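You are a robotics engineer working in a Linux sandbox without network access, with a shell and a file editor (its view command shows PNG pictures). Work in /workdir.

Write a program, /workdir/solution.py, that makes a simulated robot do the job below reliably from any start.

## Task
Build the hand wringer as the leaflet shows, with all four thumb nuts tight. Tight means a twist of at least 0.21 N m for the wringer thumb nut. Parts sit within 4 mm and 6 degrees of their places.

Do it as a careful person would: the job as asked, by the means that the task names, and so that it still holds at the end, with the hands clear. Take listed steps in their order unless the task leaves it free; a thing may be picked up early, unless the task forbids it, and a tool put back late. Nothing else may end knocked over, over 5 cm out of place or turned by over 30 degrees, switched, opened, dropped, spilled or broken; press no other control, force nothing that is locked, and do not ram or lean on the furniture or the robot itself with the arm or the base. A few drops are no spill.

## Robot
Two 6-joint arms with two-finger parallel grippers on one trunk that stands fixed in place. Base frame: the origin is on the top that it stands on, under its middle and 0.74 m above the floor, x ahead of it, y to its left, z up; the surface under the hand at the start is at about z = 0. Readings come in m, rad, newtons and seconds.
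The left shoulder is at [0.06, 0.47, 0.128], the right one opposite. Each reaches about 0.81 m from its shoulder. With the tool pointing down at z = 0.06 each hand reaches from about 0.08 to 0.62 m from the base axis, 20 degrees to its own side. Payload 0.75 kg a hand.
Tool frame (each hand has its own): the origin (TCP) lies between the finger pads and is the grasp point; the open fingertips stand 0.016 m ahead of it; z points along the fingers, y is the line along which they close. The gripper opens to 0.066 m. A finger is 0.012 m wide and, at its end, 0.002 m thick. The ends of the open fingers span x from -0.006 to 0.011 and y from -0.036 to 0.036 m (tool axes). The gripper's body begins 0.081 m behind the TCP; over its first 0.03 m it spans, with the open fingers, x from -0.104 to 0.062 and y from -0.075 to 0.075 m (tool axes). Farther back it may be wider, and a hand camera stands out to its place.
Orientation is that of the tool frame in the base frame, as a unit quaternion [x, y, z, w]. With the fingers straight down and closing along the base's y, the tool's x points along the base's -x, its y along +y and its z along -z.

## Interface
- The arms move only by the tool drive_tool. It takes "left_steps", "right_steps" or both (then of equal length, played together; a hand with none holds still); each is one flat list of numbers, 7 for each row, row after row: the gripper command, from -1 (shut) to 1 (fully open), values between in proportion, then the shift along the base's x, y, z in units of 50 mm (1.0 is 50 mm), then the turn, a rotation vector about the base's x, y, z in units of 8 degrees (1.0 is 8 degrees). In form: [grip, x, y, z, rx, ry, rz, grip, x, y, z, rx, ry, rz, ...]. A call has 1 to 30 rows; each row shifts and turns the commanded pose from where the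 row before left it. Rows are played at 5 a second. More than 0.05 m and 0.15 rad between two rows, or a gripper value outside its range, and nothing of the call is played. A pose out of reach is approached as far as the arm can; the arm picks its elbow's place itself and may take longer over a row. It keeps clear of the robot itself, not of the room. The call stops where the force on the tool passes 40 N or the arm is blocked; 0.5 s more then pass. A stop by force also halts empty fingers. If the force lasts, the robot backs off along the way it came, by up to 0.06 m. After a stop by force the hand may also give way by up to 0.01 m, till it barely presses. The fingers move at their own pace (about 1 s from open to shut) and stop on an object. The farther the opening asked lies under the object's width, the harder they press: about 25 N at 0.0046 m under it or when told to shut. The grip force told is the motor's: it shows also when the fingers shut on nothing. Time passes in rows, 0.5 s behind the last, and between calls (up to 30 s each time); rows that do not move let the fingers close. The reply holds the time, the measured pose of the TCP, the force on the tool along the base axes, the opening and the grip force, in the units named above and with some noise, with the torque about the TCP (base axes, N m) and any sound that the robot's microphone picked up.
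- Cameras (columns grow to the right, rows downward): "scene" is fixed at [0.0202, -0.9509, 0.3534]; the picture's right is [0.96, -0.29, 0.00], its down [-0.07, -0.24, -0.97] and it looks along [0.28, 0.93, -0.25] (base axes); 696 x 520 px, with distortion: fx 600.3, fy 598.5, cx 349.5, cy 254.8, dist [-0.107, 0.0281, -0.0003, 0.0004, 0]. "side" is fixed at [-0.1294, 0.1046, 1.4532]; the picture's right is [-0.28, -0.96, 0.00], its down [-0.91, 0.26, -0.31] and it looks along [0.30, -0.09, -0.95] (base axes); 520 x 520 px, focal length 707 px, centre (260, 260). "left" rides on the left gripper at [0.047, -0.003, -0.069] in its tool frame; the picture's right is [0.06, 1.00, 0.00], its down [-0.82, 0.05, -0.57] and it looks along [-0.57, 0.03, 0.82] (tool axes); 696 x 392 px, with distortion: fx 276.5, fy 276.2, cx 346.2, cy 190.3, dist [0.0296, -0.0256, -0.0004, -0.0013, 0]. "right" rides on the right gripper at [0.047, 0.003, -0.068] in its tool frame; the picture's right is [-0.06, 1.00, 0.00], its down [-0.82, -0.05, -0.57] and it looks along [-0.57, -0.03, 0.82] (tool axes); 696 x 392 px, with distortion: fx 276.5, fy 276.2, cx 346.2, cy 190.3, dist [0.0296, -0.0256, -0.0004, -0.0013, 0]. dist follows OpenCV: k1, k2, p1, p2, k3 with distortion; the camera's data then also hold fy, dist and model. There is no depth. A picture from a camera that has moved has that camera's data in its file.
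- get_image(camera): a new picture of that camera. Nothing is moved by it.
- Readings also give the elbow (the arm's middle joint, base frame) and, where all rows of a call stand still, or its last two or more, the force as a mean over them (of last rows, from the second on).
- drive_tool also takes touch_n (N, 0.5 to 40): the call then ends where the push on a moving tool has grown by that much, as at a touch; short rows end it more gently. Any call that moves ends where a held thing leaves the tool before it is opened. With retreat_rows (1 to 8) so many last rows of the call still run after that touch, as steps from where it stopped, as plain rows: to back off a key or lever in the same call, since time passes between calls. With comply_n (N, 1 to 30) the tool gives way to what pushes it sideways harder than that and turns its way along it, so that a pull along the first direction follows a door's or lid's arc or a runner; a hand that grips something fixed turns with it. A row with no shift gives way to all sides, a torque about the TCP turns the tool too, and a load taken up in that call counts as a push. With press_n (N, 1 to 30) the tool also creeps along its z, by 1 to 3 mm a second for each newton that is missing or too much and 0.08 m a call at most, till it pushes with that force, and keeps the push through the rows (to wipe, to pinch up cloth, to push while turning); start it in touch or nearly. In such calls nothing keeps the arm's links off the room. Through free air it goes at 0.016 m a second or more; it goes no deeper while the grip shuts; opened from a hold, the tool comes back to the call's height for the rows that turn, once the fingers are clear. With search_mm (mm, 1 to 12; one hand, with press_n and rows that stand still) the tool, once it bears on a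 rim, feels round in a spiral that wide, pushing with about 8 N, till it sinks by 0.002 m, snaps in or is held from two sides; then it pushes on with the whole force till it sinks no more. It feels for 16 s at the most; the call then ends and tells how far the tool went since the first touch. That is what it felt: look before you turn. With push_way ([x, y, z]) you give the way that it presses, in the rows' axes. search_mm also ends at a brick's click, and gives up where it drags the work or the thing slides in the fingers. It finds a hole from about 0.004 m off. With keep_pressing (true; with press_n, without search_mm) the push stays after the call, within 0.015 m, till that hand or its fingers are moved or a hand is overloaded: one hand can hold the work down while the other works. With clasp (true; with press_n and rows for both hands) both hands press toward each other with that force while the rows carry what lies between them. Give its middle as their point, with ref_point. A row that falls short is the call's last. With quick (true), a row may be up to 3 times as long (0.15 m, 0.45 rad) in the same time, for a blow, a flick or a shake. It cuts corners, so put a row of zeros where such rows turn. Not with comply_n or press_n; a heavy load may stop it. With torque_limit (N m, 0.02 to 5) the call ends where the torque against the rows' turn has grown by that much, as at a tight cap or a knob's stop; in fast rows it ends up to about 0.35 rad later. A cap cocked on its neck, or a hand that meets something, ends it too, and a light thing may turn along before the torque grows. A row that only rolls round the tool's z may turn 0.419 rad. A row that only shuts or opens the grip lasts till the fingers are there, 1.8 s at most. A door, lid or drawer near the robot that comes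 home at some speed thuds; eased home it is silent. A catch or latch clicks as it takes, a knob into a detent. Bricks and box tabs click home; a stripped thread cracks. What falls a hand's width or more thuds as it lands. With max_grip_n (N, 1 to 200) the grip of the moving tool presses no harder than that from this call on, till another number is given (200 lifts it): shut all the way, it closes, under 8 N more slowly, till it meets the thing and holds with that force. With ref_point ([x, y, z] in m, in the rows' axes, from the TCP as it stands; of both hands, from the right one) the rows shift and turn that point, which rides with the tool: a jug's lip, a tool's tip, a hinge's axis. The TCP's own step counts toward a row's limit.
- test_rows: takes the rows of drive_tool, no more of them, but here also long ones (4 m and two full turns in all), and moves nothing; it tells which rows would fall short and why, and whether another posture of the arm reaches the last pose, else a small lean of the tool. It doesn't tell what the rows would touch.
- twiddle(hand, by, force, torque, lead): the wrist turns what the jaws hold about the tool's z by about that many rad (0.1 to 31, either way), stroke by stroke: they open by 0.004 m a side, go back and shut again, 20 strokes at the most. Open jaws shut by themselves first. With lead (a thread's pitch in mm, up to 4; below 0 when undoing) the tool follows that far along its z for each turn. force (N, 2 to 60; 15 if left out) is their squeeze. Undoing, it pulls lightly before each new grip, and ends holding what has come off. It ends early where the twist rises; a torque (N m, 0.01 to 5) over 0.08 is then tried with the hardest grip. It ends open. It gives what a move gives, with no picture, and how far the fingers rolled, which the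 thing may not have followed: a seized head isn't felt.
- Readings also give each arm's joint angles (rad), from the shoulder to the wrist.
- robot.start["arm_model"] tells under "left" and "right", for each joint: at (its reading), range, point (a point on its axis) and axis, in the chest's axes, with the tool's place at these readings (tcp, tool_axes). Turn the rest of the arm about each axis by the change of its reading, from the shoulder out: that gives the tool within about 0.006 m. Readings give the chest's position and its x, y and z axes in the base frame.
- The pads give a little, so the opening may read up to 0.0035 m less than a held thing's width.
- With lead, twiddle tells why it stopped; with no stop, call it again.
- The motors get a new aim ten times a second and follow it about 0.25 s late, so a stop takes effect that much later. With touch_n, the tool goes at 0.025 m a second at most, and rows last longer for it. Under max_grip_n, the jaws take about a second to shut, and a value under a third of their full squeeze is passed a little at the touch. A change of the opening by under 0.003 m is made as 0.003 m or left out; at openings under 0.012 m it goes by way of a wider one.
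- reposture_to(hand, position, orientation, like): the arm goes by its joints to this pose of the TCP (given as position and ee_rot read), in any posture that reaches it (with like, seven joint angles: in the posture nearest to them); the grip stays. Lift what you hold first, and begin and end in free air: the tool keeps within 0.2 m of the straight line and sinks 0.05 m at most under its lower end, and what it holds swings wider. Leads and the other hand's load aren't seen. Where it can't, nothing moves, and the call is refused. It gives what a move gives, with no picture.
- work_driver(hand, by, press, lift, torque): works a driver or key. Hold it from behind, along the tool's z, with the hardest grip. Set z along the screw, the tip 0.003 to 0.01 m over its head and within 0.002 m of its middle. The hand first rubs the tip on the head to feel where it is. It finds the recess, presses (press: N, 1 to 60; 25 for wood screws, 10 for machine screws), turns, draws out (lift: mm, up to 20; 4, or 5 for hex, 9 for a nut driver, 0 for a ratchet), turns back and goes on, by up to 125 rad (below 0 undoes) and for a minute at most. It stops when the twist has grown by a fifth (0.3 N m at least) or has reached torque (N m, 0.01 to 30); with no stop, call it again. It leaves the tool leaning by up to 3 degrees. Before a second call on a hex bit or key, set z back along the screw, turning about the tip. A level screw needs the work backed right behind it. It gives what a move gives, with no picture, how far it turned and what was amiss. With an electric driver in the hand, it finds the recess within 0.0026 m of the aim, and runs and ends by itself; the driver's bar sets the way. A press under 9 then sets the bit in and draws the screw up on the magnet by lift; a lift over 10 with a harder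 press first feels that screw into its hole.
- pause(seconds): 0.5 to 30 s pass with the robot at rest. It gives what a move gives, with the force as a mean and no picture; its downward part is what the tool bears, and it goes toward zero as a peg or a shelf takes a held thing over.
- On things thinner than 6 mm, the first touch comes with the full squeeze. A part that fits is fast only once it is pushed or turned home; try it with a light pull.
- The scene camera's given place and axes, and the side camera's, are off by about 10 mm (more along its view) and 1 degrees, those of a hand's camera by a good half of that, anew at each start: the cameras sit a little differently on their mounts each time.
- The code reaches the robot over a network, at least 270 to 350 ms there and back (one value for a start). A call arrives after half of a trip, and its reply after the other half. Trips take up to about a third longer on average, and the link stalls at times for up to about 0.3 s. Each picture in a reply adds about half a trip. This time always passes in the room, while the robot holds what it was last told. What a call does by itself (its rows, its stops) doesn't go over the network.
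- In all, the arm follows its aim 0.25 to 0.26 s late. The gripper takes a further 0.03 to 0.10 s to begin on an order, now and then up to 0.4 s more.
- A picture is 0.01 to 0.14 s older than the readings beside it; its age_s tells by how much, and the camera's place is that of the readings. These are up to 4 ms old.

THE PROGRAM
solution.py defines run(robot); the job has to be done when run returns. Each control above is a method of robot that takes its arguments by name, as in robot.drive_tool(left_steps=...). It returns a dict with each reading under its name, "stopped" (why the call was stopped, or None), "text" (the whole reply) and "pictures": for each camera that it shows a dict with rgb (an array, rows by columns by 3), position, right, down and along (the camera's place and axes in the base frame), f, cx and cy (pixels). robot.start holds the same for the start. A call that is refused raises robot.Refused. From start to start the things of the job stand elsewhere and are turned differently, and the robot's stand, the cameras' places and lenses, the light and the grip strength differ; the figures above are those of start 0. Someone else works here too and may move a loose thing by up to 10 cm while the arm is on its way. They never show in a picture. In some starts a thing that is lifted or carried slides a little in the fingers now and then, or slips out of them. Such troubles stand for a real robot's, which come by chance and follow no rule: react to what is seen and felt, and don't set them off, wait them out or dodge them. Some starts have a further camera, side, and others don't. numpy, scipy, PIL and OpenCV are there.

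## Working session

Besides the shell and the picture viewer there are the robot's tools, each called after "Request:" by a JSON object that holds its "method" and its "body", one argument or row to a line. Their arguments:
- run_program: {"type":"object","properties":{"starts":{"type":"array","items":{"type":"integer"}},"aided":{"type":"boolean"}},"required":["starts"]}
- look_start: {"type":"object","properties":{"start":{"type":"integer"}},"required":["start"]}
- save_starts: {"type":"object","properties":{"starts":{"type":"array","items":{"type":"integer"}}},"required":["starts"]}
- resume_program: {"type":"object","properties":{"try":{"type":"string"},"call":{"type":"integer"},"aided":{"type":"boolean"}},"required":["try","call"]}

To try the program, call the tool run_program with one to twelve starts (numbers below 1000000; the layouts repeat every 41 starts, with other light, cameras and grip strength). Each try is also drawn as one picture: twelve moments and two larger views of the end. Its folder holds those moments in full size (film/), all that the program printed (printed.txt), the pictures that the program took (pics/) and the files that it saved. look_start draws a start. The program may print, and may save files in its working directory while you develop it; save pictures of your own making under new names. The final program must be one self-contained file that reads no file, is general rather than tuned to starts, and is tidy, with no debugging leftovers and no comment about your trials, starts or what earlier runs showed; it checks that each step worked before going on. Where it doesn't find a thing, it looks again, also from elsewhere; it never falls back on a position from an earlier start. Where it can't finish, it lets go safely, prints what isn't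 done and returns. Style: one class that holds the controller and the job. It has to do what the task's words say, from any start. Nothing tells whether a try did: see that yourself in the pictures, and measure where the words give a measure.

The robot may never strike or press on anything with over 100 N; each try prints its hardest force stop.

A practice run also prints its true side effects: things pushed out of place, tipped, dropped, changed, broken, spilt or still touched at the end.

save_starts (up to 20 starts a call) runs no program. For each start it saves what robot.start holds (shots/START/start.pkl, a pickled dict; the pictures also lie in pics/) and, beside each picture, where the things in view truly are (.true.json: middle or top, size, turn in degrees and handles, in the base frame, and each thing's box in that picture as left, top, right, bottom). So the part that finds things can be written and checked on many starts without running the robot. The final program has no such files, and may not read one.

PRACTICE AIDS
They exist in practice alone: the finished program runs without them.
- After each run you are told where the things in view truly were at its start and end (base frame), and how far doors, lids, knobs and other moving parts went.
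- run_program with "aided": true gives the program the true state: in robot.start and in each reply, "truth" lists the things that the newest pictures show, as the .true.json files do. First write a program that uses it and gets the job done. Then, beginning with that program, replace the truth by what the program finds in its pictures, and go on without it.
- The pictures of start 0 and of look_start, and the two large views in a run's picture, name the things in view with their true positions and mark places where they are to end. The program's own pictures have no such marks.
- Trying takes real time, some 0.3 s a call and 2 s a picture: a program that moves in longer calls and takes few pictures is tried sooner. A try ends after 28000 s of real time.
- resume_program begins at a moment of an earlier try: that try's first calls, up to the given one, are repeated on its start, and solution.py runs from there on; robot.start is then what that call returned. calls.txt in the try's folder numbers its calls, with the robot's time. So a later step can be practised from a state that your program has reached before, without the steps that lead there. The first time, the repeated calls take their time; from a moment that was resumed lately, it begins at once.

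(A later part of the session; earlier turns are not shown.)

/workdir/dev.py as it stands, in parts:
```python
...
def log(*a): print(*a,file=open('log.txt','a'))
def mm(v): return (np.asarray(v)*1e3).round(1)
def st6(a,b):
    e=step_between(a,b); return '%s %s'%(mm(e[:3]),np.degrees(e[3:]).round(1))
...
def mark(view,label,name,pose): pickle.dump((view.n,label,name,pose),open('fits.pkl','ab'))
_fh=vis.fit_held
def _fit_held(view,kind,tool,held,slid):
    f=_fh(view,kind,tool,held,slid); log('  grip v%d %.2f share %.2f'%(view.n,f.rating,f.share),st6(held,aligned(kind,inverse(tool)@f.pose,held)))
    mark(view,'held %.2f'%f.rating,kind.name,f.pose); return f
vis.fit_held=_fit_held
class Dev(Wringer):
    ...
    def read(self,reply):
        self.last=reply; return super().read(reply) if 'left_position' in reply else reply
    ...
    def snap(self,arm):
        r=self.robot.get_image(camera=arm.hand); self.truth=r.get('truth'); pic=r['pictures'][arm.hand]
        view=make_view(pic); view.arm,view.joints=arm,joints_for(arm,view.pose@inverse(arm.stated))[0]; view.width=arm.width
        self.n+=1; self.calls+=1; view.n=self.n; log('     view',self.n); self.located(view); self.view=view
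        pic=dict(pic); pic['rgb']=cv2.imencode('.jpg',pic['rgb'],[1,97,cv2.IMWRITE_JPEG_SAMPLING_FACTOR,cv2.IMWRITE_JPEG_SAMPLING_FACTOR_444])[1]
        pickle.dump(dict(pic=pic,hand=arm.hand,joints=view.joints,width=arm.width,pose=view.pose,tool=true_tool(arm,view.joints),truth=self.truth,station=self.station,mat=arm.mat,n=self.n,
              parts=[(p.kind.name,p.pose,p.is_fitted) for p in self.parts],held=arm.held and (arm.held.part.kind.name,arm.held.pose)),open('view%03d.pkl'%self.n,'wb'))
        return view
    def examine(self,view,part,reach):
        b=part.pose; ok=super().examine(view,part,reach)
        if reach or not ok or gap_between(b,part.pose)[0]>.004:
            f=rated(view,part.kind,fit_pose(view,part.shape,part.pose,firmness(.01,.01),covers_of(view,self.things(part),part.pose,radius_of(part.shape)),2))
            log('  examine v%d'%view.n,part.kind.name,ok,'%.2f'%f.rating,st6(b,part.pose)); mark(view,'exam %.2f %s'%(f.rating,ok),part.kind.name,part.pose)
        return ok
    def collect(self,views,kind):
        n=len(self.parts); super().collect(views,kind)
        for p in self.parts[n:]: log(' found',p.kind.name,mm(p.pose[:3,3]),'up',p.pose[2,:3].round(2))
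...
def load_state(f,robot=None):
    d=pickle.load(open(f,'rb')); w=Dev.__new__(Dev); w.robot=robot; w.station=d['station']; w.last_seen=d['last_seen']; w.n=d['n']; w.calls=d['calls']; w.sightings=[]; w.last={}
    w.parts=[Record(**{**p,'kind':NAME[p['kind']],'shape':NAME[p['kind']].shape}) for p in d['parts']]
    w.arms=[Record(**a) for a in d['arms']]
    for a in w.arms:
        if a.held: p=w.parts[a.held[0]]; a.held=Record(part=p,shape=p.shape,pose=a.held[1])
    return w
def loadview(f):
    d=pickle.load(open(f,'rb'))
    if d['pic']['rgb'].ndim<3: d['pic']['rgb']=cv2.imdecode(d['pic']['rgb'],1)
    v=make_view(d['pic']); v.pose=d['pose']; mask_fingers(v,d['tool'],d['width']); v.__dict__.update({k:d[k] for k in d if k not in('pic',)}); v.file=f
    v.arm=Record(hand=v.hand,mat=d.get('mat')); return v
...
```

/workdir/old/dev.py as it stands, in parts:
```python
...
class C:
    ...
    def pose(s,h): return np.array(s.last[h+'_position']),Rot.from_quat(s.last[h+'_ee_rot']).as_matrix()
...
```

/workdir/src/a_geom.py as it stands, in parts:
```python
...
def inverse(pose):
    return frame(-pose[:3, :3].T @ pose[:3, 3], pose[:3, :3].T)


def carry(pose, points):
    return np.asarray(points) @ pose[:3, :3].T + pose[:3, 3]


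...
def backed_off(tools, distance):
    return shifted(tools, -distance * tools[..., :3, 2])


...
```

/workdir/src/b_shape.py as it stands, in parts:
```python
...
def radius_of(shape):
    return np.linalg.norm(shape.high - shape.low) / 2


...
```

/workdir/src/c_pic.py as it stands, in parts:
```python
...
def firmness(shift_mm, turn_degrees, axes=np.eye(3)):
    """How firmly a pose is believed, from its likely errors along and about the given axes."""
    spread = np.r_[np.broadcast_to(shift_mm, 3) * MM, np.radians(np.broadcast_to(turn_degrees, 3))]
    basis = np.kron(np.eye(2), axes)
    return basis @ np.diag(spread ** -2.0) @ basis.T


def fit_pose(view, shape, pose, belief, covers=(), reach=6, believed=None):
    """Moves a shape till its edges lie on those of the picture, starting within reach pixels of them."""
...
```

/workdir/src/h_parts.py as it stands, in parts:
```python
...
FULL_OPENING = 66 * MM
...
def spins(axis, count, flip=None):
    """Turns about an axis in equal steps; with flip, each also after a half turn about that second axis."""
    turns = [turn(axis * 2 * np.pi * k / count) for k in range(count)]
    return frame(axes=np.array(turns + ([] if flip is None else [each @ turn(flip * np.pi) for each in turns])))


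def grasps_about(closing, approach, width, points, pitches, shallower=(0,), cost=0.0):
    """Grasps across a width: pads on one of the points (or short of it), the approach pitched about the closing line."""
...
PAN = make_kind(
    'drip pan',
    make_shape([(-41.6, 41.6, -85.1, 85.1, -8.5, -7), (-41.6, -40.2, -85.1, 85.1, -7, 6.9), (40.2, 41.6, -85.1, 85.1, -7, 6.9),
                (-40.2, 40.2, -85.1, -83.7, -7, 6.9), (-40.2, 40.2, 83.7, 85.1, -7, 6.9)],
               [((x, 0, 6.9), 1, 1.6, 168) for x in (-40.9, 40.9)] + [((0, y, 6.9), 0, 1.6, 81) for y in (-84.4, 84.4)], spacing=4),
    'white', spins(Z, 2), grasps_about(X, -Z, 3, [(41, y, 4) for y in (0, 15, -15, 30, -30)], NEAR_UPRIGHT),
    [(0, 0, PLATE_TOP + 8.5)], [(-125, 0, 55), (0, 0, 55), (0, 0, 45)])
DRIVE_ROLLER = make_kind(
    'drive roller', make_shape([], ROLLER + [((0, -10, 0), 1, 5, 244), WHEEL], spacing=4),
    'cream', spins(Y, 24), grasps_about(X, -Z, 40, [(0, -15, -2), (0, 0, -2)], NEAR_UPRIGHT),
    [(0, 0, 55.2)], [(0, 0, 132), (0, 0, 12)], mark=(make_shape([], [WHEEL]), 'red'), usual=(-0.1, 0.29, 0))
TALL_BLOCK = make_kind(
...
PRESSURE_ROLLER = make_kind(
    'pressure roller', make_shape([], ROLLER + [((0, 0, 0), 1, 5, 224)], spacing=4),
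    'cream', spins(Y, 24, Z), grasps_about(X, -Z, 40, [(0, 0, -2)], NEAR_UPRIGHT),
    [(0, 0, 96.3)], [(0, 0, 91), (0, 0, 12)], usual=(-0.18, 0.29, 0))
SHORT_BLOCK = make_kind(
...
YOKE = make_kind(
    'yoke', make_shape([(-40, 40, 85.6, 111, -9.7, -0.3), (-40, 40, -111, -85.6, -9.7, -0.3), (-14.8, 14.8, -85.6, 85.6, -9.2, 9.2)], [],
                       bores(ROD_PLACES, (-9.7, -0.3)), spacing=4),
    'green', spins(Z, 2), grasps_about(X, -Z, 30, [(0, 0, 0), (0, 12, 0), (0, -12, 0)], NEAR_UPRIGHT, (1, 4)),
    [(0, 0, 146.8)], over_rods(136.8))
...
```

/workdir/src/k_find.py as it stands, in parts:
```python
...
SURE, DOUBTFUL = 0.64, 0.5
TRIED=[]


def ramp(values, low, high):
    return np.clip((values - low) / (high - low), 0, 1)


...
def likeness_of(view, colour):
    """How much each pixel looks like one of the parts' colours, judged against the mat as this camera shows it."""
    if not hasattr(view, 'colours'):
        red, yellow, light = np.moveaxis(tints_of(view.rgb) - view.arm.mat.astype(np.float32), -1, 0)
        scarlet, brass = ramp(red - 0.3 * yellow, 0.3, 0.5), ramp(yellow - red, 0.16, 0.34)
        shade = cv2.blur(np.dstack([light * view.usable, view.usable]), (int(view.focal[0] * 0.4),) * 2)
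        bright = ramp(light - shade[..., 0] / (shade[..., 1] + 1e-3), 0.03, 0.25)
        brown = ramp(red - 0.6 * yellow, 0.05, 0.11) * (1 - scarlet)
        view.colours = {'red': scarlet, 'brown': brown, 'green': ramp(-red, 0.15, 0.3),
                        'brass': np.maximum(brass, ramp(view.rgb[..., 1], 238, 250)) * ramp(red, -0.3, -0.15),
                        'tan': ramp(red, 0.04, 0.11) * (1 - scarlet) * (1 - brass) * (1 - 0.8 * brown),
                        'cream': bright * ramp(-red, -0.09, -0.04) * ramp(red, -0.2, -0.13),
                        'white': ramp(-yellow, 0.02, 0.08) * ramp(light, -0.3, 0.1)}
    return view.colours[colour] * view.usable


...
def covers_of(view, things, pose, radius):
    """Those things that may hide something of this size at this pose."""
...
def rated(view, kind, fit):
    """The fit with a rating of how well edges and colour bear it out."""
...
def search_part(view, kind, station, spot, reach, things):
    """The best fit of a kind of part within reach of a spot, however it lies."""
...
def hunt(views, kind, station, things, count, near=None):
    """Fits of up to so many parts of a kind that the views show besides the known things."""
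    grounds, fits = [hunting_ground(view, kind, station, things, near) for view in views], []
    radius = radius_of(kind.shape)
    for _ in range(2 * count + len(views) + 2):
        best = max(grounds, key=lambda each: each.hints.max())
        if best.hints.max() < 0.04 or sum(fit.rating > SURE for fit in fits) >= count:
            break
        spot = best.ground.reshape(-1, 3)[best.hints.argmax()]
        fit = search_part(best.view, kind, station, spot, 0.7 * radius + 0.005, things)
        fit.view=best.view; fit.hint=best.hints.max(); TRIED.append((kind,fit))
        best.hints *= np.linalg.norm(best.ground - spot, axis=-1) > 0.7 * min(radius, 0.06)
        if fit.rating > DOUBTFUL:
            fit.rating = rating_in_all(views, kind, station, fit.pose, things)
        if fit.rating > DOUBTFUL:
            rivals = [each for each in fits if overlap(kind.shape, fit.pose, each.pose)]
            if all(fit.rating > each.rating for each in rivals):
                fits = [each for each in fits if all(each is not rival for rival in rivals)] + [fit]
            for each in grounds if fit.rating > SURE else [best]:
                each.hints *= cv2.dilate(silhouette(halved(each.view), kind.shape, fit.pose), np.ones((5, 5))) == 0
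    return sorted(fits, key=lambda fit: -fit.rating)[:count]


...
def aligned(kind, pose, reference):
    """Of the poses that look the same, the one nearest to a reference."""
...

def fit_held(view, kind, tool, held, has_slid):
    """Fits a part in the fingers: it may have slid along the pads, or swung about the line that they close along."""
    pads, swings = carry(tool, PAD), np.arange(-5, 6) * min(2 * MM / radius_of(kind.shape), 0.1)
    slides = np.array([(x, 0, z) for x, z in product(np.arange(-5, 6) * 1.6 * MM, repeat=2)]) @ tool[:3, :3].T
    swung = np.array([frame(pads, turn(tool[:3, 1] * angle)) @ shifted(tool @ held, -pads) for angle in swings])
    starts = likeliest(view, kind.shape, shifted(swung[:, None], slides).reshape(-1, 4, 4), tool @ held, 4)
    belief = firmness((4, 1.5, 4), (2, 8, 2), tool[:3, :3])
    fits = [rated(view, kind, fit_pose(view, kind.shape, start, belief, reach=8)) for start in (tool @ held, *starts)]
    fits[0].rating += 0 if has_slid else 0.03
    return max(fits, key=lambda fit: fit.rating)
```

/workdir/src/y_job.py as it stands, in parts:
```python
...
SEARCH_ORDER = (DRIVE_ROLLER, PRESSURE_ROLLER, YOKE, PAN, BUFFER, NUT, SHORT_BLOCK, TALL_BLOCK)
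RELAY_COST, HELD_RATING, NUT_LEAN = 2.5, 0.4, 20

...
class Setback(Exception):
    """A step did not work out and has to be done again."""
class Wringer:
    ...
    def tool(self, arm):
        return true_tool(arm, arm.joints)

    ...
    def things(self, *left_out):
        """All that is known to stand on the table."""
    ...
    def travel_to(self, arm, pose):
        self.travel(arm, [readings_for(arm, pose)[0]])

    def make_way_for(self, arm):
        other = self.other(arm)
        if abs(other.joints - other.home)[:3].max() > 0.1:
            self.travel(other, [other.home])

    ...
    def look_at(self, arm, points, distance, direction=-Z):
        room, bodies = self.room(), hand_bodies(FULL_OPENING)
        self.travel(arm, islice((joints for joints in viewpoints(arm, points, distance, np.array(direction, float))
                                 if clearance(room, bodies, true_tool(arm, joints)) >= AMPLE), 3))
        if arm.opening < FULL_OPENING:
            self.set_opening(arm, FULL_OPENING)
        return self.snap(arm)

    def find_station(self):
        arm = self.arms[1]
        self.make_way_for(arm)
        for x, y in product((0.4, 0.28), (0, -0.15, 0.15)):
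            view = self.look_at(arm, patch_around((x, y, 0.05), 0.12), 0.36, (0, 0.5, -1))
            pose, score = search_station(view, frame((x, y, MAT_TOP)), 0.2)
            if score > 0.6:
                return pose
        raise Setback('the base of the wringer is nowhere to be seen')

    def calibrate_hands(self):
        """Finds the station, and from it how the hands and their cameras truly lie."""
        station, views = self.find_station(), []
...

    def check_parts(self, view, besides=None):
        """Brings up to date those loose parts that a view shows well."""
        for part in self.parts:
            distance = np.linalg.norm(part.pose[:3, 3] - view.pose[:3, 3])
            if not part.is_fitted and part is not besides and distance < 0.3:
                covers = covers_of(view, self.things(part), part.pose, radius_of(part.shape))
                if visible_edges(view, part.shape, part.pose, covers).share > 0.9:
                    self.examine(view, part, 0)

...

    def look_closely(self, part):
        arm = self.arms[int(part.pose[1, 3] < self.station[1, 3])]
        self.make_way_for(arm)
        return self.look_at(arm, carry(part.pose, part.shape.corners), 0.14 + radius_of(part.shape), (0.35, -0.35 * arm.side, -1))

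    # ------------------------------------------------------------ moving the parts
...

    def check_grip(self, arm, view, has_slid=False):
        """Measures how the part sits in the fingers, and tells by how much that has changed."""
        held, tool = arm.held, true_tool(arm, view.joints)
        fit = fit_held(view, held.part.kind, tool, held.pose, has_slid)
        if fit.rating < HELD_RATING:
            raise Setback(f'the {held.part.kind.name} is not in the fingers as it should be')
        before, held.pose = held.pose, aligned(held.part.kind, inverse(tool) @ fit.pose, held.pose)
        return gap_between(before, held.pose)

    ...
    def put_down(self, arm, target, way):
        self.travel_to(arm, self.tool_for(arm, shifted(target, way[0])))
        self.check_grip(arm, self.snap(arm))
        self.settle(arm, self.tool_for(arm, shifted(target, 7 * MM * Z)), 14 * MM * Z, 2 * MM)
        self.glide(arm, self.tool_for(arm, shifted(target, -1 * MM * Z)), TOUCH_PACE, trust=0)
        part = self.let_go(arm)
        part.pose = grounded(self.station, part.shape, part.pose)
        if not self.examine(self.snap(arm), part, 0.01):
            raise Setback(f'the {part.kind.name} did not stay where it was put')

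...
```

```bash
cd /workdir; ls runs | tail -8; ls runs/011_start8 | head -70; cat runs/011_start8/log.txt | tail -70
```

```text
010_start25
010_start29
010_start34
010_start7
011_start20
011_start23
011_start8
011_start9
calls.txt
film
film.png
fits.pkl
log.txt
pics
printed.txt
solution.py
state_cal.pkl
state_drip0.pkl
view001.pkl
view002.pkl
view003.pkl
view004.pkl
view005.pkl
view006.pkl
view007.pkl
view008.pkl
view009.pkl
view010.pkl
view011.pkl
view012.pkl
view013.pkl
view014.pkl
view015.pkl
view016.pkl
view017.pkl
view018.pkl
view019.pkl
view020.pkl
view021.pkl
view022.pkl
view023.pkl
view024.pkl
view025.pkl
view026.pkl
view027.pkl
view028.pkl
view029.pkl
 found rubber buffer [ 296.7 -216.8   18.8] up [-0.04  0.    1.  ]
 found rubber buffer [ 511.1 -389.8   18.9] up [ 0.02 -0.06  1.  ]
 found rubber buffer [ 382.6 -322.4   18.7] up [-0.03 -0.01  1.  ]
 found thumb nut [ 489.1 -246.    17.1] up [0.06 0.04 1.  ]
 found thumb nut [ 461.7 -408.5   16.6] up [-0.01 -0.01  1.  ]
 found thumb nut [ 227.5 -377.5   16.5] up [ 0.01 -0.01  1.  ]
 found thumb nut [ 352.3 -212.7   16.6] up [-0.01 -0.02  1.  ]
 found short bearing block [ 439.5 -369.6   18.5] up [ 0. -0.  1.]
 found short bearing block [ 333.2 -383.5   18.4] up [-0. -0.  1.]
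 found tall bearing block [ 424.  -234.3   30. ] up [-0.   -0.01  1.  ]
 found tall bearing block [ 509.  -295.5   28.9] up [-0. -0.  1.]
     r t=146 #42 n6 err [ 0.5 -1.   1.3] [-4.7 -1.8 -2.2  1.3  2.5 -6. ] [6.4 1.4 2.8] w65.9 
     view 20
     r t=149 #44 n8 err [-0.   0.8  0.6] [10.4 -0.6 -3.9 -4.9  0.1  8.8] [ 5.1 -0.2  2.8] w65.9 
     view 21
     r t=153 #46 n10 err [-0.2  0.8 -0.8] [ 1.9 -0.2  3.  -0.4 -2.2 -1.5] [-9.2  0.7 -3.3] w65.9 
     view 22
     r t=156 #48 n6 err [0.5 0.2 0.3] [-2.1 -3.1  3.   4.4 -6.3  3.9] [ 6.7 -0.7  3.9] w65.9 
     view 23
     r t=165 #50 n14 err [-1.1 -0.2 -0.8] [ 2.  -4.   5.5 -2.  -1.2 -2.5] [1.4 0.  1.8] w65.9 
     l t=167 #51 n6 err [ 0.3  0.3 -0.5] [-2.2  0.8  0.7  4.2 -2.1 -5.7] [ 2.2 -0.1  3. ] w65.9 
     view 24
     l t=170 #53 n6 err [-0.8  0.1 -0.4] [-0.2 -3.2  4.3 -0.6 -2.5  6.8] [-5.1  2.7 -1.8] w65.9 
     view 25
     l t=173 #55 n5 err [ 0.1 -0.6 -0.2] [-2.2  5.3 -4.7  0.7  6.  -3.2] [-6.8  1.5 -4. ] w65.9 
     view 26
     l t=177 #57 n10 err [-0.4  1.1  1.1] [-0.9 -4.2  1.2  3.   2.3 -4.8] [-4.5  6.7 -2.8] w65.9 
     view 27
 found drive roller [330.8 289.3  50.6] up [-0.04  0.01  1.  ]
STATE drip0 call 58 t 177 cpu 78
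 plan drip pan right cost 1.25 [230.   -0.4  19.1] up [-0.01 -0.    1.  ] lean 1 w3 cpu 1.6
     l t=184 #59 n12 err [ 0.9 -1.   0.3] [-2.8  0.9 -1.7 -1.2 -3.6  0.9] [ 2.9 -2.3  4.2] w65.9 
     r t=189 #60 n21 err [-0.6 -1.7 -1.5] [-0.7 -1.7  8.   2.6 -1.6  0.7] [ -2.5 -11.   -0.6] w14.7 
     view 28
  examine v28 drip pan True 0.49 [-7.4 -7.4  1.9] [ 2.6 -3.7  0.1]
     r t=193 #62 n7 err [1.1 0.4 0.3] [-1.   0.4 -1.7 -2.9 -0.7  2.7] [-0.3  1.5  2.5] w14.7 
     r t=195 #63 n6 err [ 0.1 -0.7  0.3] [ 0.1 -4.7  7.3 -1.7 -6.2 -0.2] [-0.4  2.1  3.2] w14.7 
     r t=197 #64 n4 err [0.8 0.1 0.5] [-1.3 -0.4 -1.2 -0.5  0.7 -1. ] [0.3 2.1 3.3] w14.7 
     r open 0.0 -> w2.2 f20.1
     r t=200 #66 n4 err [ 0.4 -1.3 -1.6] [-0.8  1.   3.8 -1.3 -0.2  2.3] [ 0.  -0.5 -4.6] w2.2 
     view 29
  grip v29 0.31 share 0.37 [-1.2  0.2 -0.1] [-1.3  4.7  0.2]
 SETBACK the drip pan is not in the fingers as it should be
Traceback (most recent call last):
  File "/workdir/src/y_job.py", line 424, in install
    self.pick(plan)
    ~~~~~~~~~^^^^^^
  File "/workdir/src/y_job.py", line 323, in pick
    self.check_grip(arm, self.snap(arm), True)
    ~~~~~~~~~~~~~~~^^^^^^^^^^^^^^^^^^^^^^^^^^^
  File "/workdir/src/y_job.py", line 330, in check_grip
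    raise Setback(f'the {held.part.kind.name} is not in the fingers as it should be')
vis.Setback: the drip pan is not in the fingers as it should be

During handling of the above exception, another exception occurred:

Traceback (most recent call last):
  File "solution.py", line 8, in run
    for place in kind.places: w.install(kind,place)
                              ~~~~~~~~~^^^^^^^^^^^^
  File "/workdir/dev.py", line 72, in install
    self.save('%s%d'%(kind.name.split()[0],sum(p.kind is kind and p.is_fitted for p in self.parts))); super().install(kind,place)
                                                                                                      ~~~~~~~~~~~~~~~^^^^^^^^^^^^
  File "/workdir/src/y_job.py", line 429, in install
    self.recover()
    ~~~~~~~~~~~~^^
  File "/workdir/src/y_job.py", line 439, in recover
    raise RuntimeError('held')
RuntimeError: held
```

View /workdir/start0/pics/000_scene.png

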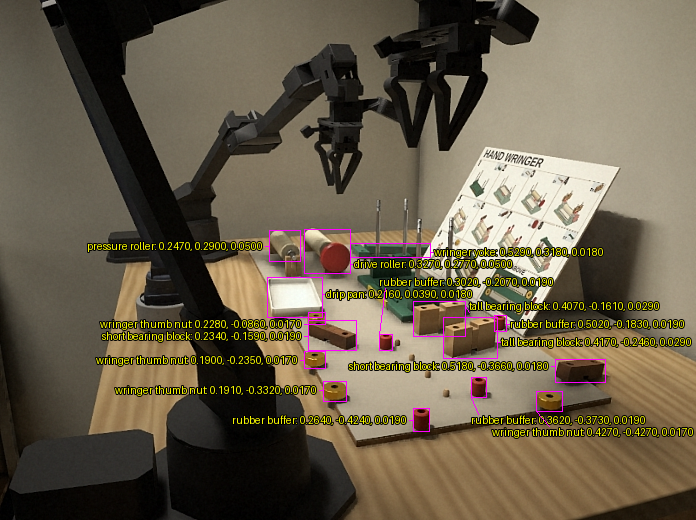

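```bash
cd /workdir; python - <<'E'
import re
def sub(f,a,b,n=1):
    s=open(f).read(); assert a in s,(f,a); open(f,'w').write(s.replace(a,b,n))
k='src/k_find.py'
sub(k,"""'white': ramp(-yellow, 0.02, 0.08) * ramp(light, -0.3, 0.1)}
    return view.colours[colour] * view.usable""","""'white': ramp(-yellow, 0.02, 0.08) * ramp(light, -0.9, -0.3)}
        view.colours['cream and red'] = np.maximum(view.colours['cream'], scarlet)
    return view.colours[colour] * view.usable""")
sub('src/h_parts.py',"'cream', spins(Y, 24), grasps_about(X, -Z, 40, [(0, -15, -2)","'cream and red', spins(Y, 24), grasps_about(X, -Z, 40, [(0, -15, -2)")
sub('src/h_parts.py',"usual=(-0.1, 0.29, 0))","usual=(-0.1, 0.29, 0.04))")
sub('src/h_parts.py',"usual=(-0.18, 0.29, 0))","usual=(-0.18, 0.29, 0.04))")
sub('src/h_parts.py',"for y in (0, 15, -15, 30, -30)]","for y in (0, 10, -10, 20, -20)]")
sub(k,"""    radius = radius_of(kind.shape)
    for _ in range(2 * count + len(views) + 2):
        best = max(grounds, key=lambda each: each.hints.max())
        if best.hints.max() < 0.04 or sum(fit.rating > SURE for fit in fits) >= count:
            break
        spot = best.ground.reshape(-1, 3)[best.hints.argmax()]
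        fit = search_part(best.view, kind, station, spot, 0.7 * radius + 0.005, things)
        fit.view=best.view; fit.hint=best.hints.max(); TRIED.append((kind,fit))
        best.hints *= np.linalg.norm(best.ground - spot, axis=-1) > 0.7 * min(radius, 0.06)
""","""    radius = radius_of(kind.shape)
    for attempt in range(2 * count + len(views) + 2):
        best = max(grounds, key=lambda each: each.hints.max())
        if best.hints.max() < 0.04 or sum(fit.rating > SURE for fit in fits) >= count:
            break
        spot = best.ground.reshape(-1, 3)[best.hints.argmax()]
        if attempt < 2 and near is not None and np.linalg.norm(spot - near) < radius:
            fit = search_part(best.view, kind, station, near, 0.02, things)
        else:
            fit = search_part(best.view, kind, station, spot, 0.7 * radius + 0.005, things)
        best.hints *= np.linalg.norm(best.ground - spot, axis=-1) > 0.7 * min(radius, 0.06)
""")
sub(k,"TRIED=[]\n","")
sub(k,"""    belief = firmness((4, 1.5, 4), (2, 8, 2), tool[:3, :3])
    fits = [rated(view, kind, fit_pose(view, kind.shape, start, belief, reach=8)) for start in (tool @ held, *starts)]
    fits[0].rating += 0 if has_slid else 0.03
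    return max(fits, key=lambda fit: fit.rating)""","""    belief = firmness((2, 1, 2), np.array([2, 5, 2]) * min(1, 0.03 / radius_of(kind.shape)), tool[:3, :3])
    fits = [fit_pose(view, kind.shape, start, belief, reach=8) for start in (tool @ held, *starts)]
    return max(fits, key=lambda fit: fit.support + (fit is fits[0]) * (0.03 + radius_of(kind.shape) / 2))""")
sub(k,"def fit_held(view, kind, tool, held, has_slid):","def fit_held(view, kind, tool, held):")
y='src/y_job.py'
sub(y,"""    def look_closely(self, part):
        arm = self.arms[int(part.pose[1, 3] < self.station[1, 3])]
        self.make_way_for(arm)
        return self.look_at(arm, carry(part.pose, part.shape.corners), 0.14 + radius_of(part.shape), (0.35, -0.35 * arm.side, -1))
""","""    def look_closely(self, part, arm=None):
        arm = arm or self.arms[int(part.pose[1, 3] < self.station[1, 3])]
        self.make_way_for(arm)
        return self.look_at(arm, carry(part.pose, part.shape.corners), 0.13 + radius_of(part.shape), (0.3, -0.2 * arm.side, -1))
""")
sub(y,"""        self.make_way_for(arm)
        arm.opening, before = min(plan.width + 2 * PICK_GAP, FULL_OPENING), part.pose
        self.travel_to(arm, backed_off(part.pose @ plan.grasp, PICK_BACK))
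        view = self.snap(arm)
        if not self.examine(view, part, 0.02):
            raise Setback(f'the {kind.name} is no longer where it was')
""","""        self.make_way_for(arm)
        before, is_large = part.pose, radius_of(kind.shape) > 0.06
        if is_large and not self.examine(self.look_closely(part, arm), part, 0.02):
            raise Setback(f'the {kind.name} is no longer where it was')
        arm.opening = min(plan.width + 2 * PICK_GAP, FULL_OPENING)
        self.travel_to(arm, backed_off(part.pose @ plan.grasp, PICK_BACK))
        view = self.snap(arm)
        if not (self.confirm(view, part) if is_large else self.examine(view, part, 0.02)):
            raise Setback(f'the {kind.name} is no longer where it was')
""")
sub(y,"""    def check_parts(self, view""","""    def confirm(self, view, part):
        \"\"\"Whether a view that shows only some of a large part bears out its pose.\"\"\"
        covers = covers_of(view, self.things(part), part.pose, radius_of(part.shape))
        fit = fit_pose(view, part.shape, part.pose, firmness(1.5, 0.5), covers, 8)
        part.pose = fit.pose
        return fit.support > LEAST_SUPPORT

    def check_parts(self, view""")
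sub(y,"self.check_grip(arm, self.snap(arm), True)","self.check_grip(arm, self.snap(arm))")
sub(y,"def check_grip(self, arm, view, has_slid=False):","def check_grip(self, arm, view):")
sub(y,"""fit_held(view, held.part.kind, tool, held.pose, has_slid)
        if fit.rating < HELD_RATING:""","""fit_held(view, held.part.kind, tool, held.pose)
        if fit.support < LEAST_SUPPORT or arm.width < 1 * MM:""")
sub(y,"RELAY_COST, HELD_RATING, NUT_LEAN = 2.5, 0.4, 20","RELAY_COST, LEAST_SUPPORT, NUT_LEAN = 2.5, 0.25, 20")
sub('dev.py',"""def _fit_held(view,kind,tool,held,slid):
    f=_fh(view,kind,tool,held,slid); log('  grip v%d %.2f share %.2f'%(view.n,f.rating,f.share),st6(held,aligned(kind,inverse(tool)@f.pose,held)))
    mark(view,'held %.2f'%f.rating,kind.name,f.pose); return f""","""def _fit_held(view,kind,tool,held):
    f=_fh(view,kind,tool,held); log('  grip v%d %.2f share %.2f'%(view.n,f.support,f.share),st6(held,aligned(kind,inverse(tool)@f.pose,held)))
    mark(view,'held %.2f'%f.support,kind.name,f.pose); return f""")
sub('dev.py',"    def collect(self,views,kind):","""    def confirm(self,view,part):
        b=part.pose; ok=super().confirm(view,part)
        f=fit_pose(view,part.shape,part.pose,firmness(.01,.01),covers_of(view,self.things(part),part.pose,radius_of(part.shape)),2)
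        log('  confirm v%d'%view.n,part.kind.name,ok,'%.2f'%f.support,st6(b,part.pose)); mark(view,'conf %.2f %s'%(f.support,ok),part.kind.name,part.pose); return ok
    def collect(self,views,kind):""")
E
cat > t10.py <<'E'
from dev import *
import sys
for run in sys.argv[1:]:
    w=load_state(f'runs/{run}/state_cal.pkl'); V=[]
    for f in sorted(glob.glob(f'runs/{run}/view*.pkl'))[11:19]:
        v=loadview(f); v.arm=w.arms[v.hand=='right']; V.append(v)
    for k in (DRIVE_ROLLER,PRESSURE_ROLLER,YOKE,PAN):
        t=time.process_time(); F=hunt(V[:4],k,w.station,w.things(),1,w.last_seen.get(k.name))
        print(run,k.name,[('%.2f'%f.rating,mm(f.pose[:3,3])) for f in F],'%.1f'%(time.process_time()-t))
        for f in F: w.parts.append(Record(kind=k,shape=k.shape,pose=f.pose,is_fitted=False))
E
python t10.py 011_start8 011_start9 011_start20 011_start23
```

```text
011_start8 drive roller [('0.69', array([331.7, 288.2,  51.6]))] 0.7
011_start8 pressure roller [('0.79', array([251.5, 288.6,  51.4]))] 0.3
011_start8 yoke [('0.86', array([485.2, 346.8,  18.2]))] 0.3
011_start8 drip pan [('0.65', array([230. ,  -0.4,  19.1]))] 0.5
011_start9 drive roller [('0.76', array([326.9, 341.2,  51.6]))] 0.7
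011_start9 pressure roller [('0.85', array([246.7, 341.3,  51.2]))] 0.3
011_start9 yoke [('0.88', array([488.1, 404.6,  18.6]))] 0.3
011_start9 drip pan [('0.74', array([195.2,  98.9,  19.5]))] 2.4
011_start20 drive roller [('0.77', array([328.6, 292.2,  49.4]))] 0.7
011_start20 pressure roller [('0.80', array([248.3, 293.3,  50.4]))] 0.3
011_start20 yoke [('0.66', array([487.3, 371.8,  22.4]))] 0.3
011_start20 drip pan [('0.81', array([224.4,  50.2,  19.8]))] 1.0
011_start23 drive roller [('0.76', array([330.3, 286.4,  51.2]))] 0.8
011_start23 pressure roller [('0.78', array([251.4, 283.6,  51.2]))] 0.4
011_start23 yoke [('0.93', array([447.3, 318.9,  18.7]))] 0.4
011_start23 drip pan [('0.71', array([210.9,  43.1,  20.2]))] 2.2
```

Request:
{"method": "run_program", "body": {
  "starts": [8,9,20,23],
  "aided": true
}}

```text
start 8: the program ran to its end; ended at 148 s after 51 calls; force stops 0; side effects: wr pan is still touched; picture: runs/012_start8/film.png
truly, at the start (base frame, m): drip pan middle [0.227, 0.001, 0.018], turned 40.0 degrees; drive roller middle [0.327, 0.277, 0.05], turned -90.0 degrees; pressure roller middle [0.247, 0.29, 0.05], turned -90.0 degrees; tall bearing block middle [0.423, -0.231, 0.029], turned -14.0 degrees; short bearing block middle [0.334, -0.38, 0.019], turned 162.0 degrees; tall bearing block middle [0.509, -0.292, 0.029], turned 90.0 degrees; short bearing block middle [0.438, -0.365, 0.019], turned -90.0 degrees; wringer yoke middle [0.48, 0.349, 0.019], turned -73.0 degrees; rubber buffer middle [0.511, -0.386, 0.019], turned -167.0 degrees; rubber buffer middle [0.297, -0.214, 0.019], turned -70.0 degrees; rubber buffer middle [0.289, -0.143, 0.019], turned 131.0 degrees; rubber buffer middle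 [0.383, -0.319, 0.019], turned -21.0 degrees; wringer thumb nut middle [0.489, -0.243, 0.017], turned 103.0 degrees; wringer thumb nut middle [0.462, -0.405, 0.017], turned 163.0 degrees; wringer thumb nut middle [0.351, -0.209, 0.017], turned -94.0 degrees; wringer thumb nut middle [0.227, -0.374, 0.017], turned 83.0 degrees
truly, at the end (base frame, m): drip pan middle [0.227, 0.0, 0.05], turned 39.0 degrees; drive roller middle [0.327, 0.277, 0.05], turned -90.0 degrees; pressure roller middle [0.247, 0.29, 0.05], turned -90.0 degrees; tall bearing block middle [0.423, -0.231, 0.029], turned -14.0 degrees; short bearing block middle [0.334, -0.38, 0.019], turned 162.0 degrees; tall bearing block middle [0.509, -0.292, 0.029], turned 90.0 degrees; short bearing block middle [0.438, -0.365, 0.019], turned -90.0 degrees; wringer yoke middle [0.48, 0.349, 0.019], turned -73.0 degrees; rubber buffer middle [0.511, -0.386, 0.019], turned -167.0 degrees; rubber buffer middle [0.297, -0.214, 0.019], turned -70.0 degrees; rubber buffer middle [0.289, -0.143, 0.019], turned 131.0 degrees; rubber buffer middle [0.383, -0.319, 0.019], turned -21.0 degrees; wringer thumb nut middle [0.489, -0.243, 0.017], turned 103.0 degrees; wringer thumb nut middle [0.462, -0.405, 0.017], turned 163.0 degrees; wringer thumb nut middle [0.351, -0.209, 0.017], turned -94.0 degrees; wringer thumb nut middle [0.227, -0.374, 0.017], turned 83.0 degrees

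start 9: the program ran to its end; ended at 530 s after 218 calls; force stops 0; side effects: none; picture: runs/012_start9/film.png
truly, at the start (base frame, m): drip pan middle [0.197, 0.099, 0.018], turned -76.0 degrees; drive roller middle [0.327, 0.327, 0.05], turned -90.0 degrees; pressure roller middle [0.247, 0.34, 0.05], turned -90.0 degrees; tall bearing block middle [0.438, -0.15, 0.029], turned -90.0 degrees; short bearing block middle [0.398, -0.241, 0.019], turned -18.0 degrees; tall bearing block middle [0.508, -0.355, 0.029], turned -173.0 degrees; short bearing block middle [0.431, -0.337, 0.019], turned -144.0 degrees; wringer yoke middle [0.488, 0.404, 0.019], turned -53.0 degrees; rubber buffer middle [0.325, -0.064, 0.019], turned 116.0 degrees; rubber buffer middle [0.339, -0.363, 0.019], turned 117.0 degrees; rubber buffer middle [0.281, -0.277, 0.019], turned -147.0 degrees; rubber buffer middle [0.247, -0.346, 0.019], turned -118.0 degrees; wringer thumb nut middle [0.268, -0.229, 0.017], turned 171.0 degrees; wringer thumb nut middle [0.198, -0.354, 0.017], turned -96.0 degrees; wringer thumb nut middle [0.204, -0.197, 0.017], turned 174.0 degrees; wringer thumb nut middle [0.508, -0.272, 0.017], turned 95.0 degrees
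truly, at the end (base frame, m): drip pan middle [0.425, 0.051, 0.032], turned -90.0 degrees; drive roller middle [0.423, 0.038, 0.064], turned -90.0 degrees; pressure roller middle [0.424, 0.05, 0.105], turned 90.0 degrees; tall bearing block middle [0.423, 0.148, 0.085], turned 90.0 degrees; short bearing block middle [0.398, -0.241, 0.019], turned -18.0 degrees; tall bearing block middle [0.423, -0.048, 0.085], turned -90.0 degrees; short bearing block middle [0.431, -0.337, 0.019], turned -144.0 degrees; wringer yoke middle [0.488, 0.404, 0.019], turned -53.0 degrees; rubber buffer middle [0.325, -0.064, 0.019], turned 116.0 degrees; rubber buffer middle [0.339, -0.363, 0.019], turned 117.0 degrees; rubber buffer middle [0.281, -0.277, 0.019], turned -147.0 degrees; rubber buffer middle [0.247, -0.346, 0.019], turned -118.0 degrees; wringer thumb nut middle [0.268, -0.229, 0.017], turned 171.0 degrees; wringer thumb nut middle [0.198, -0.354, 0.017], turned -96.0 degrees; wringer thumb nut middle [0.204, -0.197, 0.017], turned 174.0 degrees; wringer thumb nut middle [0.508, -0.272, 0.017], turned 95.0 degrees

start 20: the program ran to its end; ended at 140 s after 51 calls; force stops 0; side effects: wr pan is still touched; picture: runs/012_start20/film.png
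truly, at the start (base frame, m): drip pan middle [0.225, 0.048, 0.018], turned 85.0 degrees; drive roller middle [0.327, 0.277, 0.05], turned -90.0 degrees; pressure roller middle [0.247, 0.29, 0.05], turned -90.0 degrees; tall bearing block middle [0.494, -0.267, 0.029], turned 148.0 degrees; short bearing block middle [0.393, -0.298, 0.019], turned -100.0 degrees; tall bearing block middle [0.317, -0.139, 0.029], turned 3.0 degrees; short bearing block middle [0.48, -0.377, 0.019], turned 50.0 degrees; wringer yoke middle [0.484, 0.37, 0.019], turned -111.0 degrees; rubber buffer middle [0.311, 0.118, 0.019], turned -51.0 degrees; rubber buffer middle [0.208, -0.143, 0.019], turned -94.0 degrees; rubber buffer middle [0.372, -0.422, 0.019], turned 126.0 degrees; rubber buffer middle [0.227, -0.355, 0.019], turned -150.0 degrees; wringer thumb nut middle [0.328, -0.409, 0.017], turned -156.0 degrees; wringer thumb nut middle [0.22, -0.42, 0.017], turned 113.0 degrees; wringer thumb nut middle [0.383, -0.232, 0.017], turned 103.0 degrees; wringer thumb nut middle [0.208, -0.191, 0.017], turned 64.0 degrees
truly, at the end (base frame, m): drip pan middle [0.225, 0.047, 0.053], turned 85.0 degrees; drive roller middle [0.327, 0.277, 0.05], turned -90.0 degrees; pressure roller middle [0.247, 0.29, 0.05], turned -90.0 degrees; tall bearing block middle [0.494, -0.267, 0.029], turned 148.0 degrees; short bearing block middle [0.393, -0.298, 0.019], turned -100.0 degrees; tall bearing block middle [0.317, -0.139, 0.029], turned 3.0 degrees; short bearing block middle [0.48, -0.377, 0.019], turned 50.0 degrees; wringer yoke middle [0.484, 0.37, 0.019], turned -111.0 degrees; rubber buffer middle [0.311, 0.118, 0.019], turned -51.0 degrees; rubber buffer middle [0.208, -0.143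, 0.019], turned -94.0 degrees; rubber buffer middle [0.372, -0.422, 0.019], turned 126.0 degrees; rubber buffer middle [0.227, -0.355, 0.019], turned -150.0 degrees; wringer thumb nut middle [0.328, -0.409, 0.017], turned -156.0 degrees; wringer thumb nut middle [0.22, -0.42, 0.017], turned 113.0 degrees; wringer thumb nut middle [0.383, -0.232, 0.017], turned 103.0 degrees; wringer thumb nut middle [0.208, -0.191, 0.017], turned 64.0 degrees

start 23: the program ran to its end; ended at 291 s after 117 calls; force stops 0; side effects: wr pan is still touched; picture: runs/012_start23/film.png
truly, at the start (base frame, m): drip pan middle [0.21, 0.046, 0.018], turned 147.0 degrees; drive roller middle [0.327, 0.277, 0.05], turned -90.0 degrees; pressure roller middle [0.247, 0.29, 0.05], turned -90.0 degrees; tall bearing block middle [0.292, -0.414, 0.029], turned -101.0 degrees; short bearing block middle [0.414, -0.261, 0.019], turned -177.0 degrees; tall bearing block middle [0.493, -0.316, 0.029], turned -114.0 degrees; short bearing block middle [0.453, -0.412, 0.019], turned 97.0 degrees; wringer yoke middle [0.443, 0.323, 0.019], turned 79.0 degrees; rubber buffer middle [0.316, -0.098, 0.019], turned 160.0 degrees; rubber buffer middle [0.414, -0.19, 0.019], turned -110.0 degrees; rubber buffer middle [0.275, -0.157, 0.019], turned 151.0 degrees; rubber buffer middle [0.37, -0.296, 0.019], turned 91.0 degrees; wringer thumb nut middle [0.326, -0.225, 0.017], turned 121.0 degrees; wringer thumb nut middle [0.32, -0.28, 0.017], turned -85.0 degrees; wringer thumb nut middle [0.196, -0.204, 0.017], turned -151.0 degrees; wringer thumb nut middle [0.358, -0.152, 0.017], turned 48.0 degrees
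truly, at the end (base frame, m): drip pan middle [0.298, -0.005, 0.089], turned 89.0 degrees; drive roller middle [0.328, 0.277, 0.05], turned -90.0 degrees; pressure roller middle [0.248, 0.29, 0.05], turned -90.0 degrees; tall bearing block middle [0.292, -0.414, 0.029], turned -101.0 degrees; short bearing block middle [0.414, -0.261, 0.019], turned -177.0 degrees; tall bearing block middle [0.493, -0.316, 0.029], turned -114.0 degrees; short bearing block middle [0.453, -0.412, 0.019], turned 97.0 degrees; wringer yoke middle [0.443, 0.323, 0.019], turned 79.0 degrees; rubber buffer middle [0.316, -0.098, 0.019], turned 160.0 degrees; rubber buffer middle [0.414, -0.19, 0.019], turned -110.0 degrees; rubber buffer middle [0.275, -0.157, 0.019], turned 151.0 degrees; rubber buffer middle [0.37, -0.296, 0.019], turned 91.0 degrees; wringer thumb nut middle [0.326, -0.225, 0.017], turned 121.0 degrees; wringer thumb nut middle [0.32, -0.28, 0.017], turned -85.0 degrees; wringer thumb nut middle [0.196, -0.204, 0.017], turned -151.0 degrees; wringer thumb nut middle [0.358, -0.152, 0.017], turned 48.0 degrees
```

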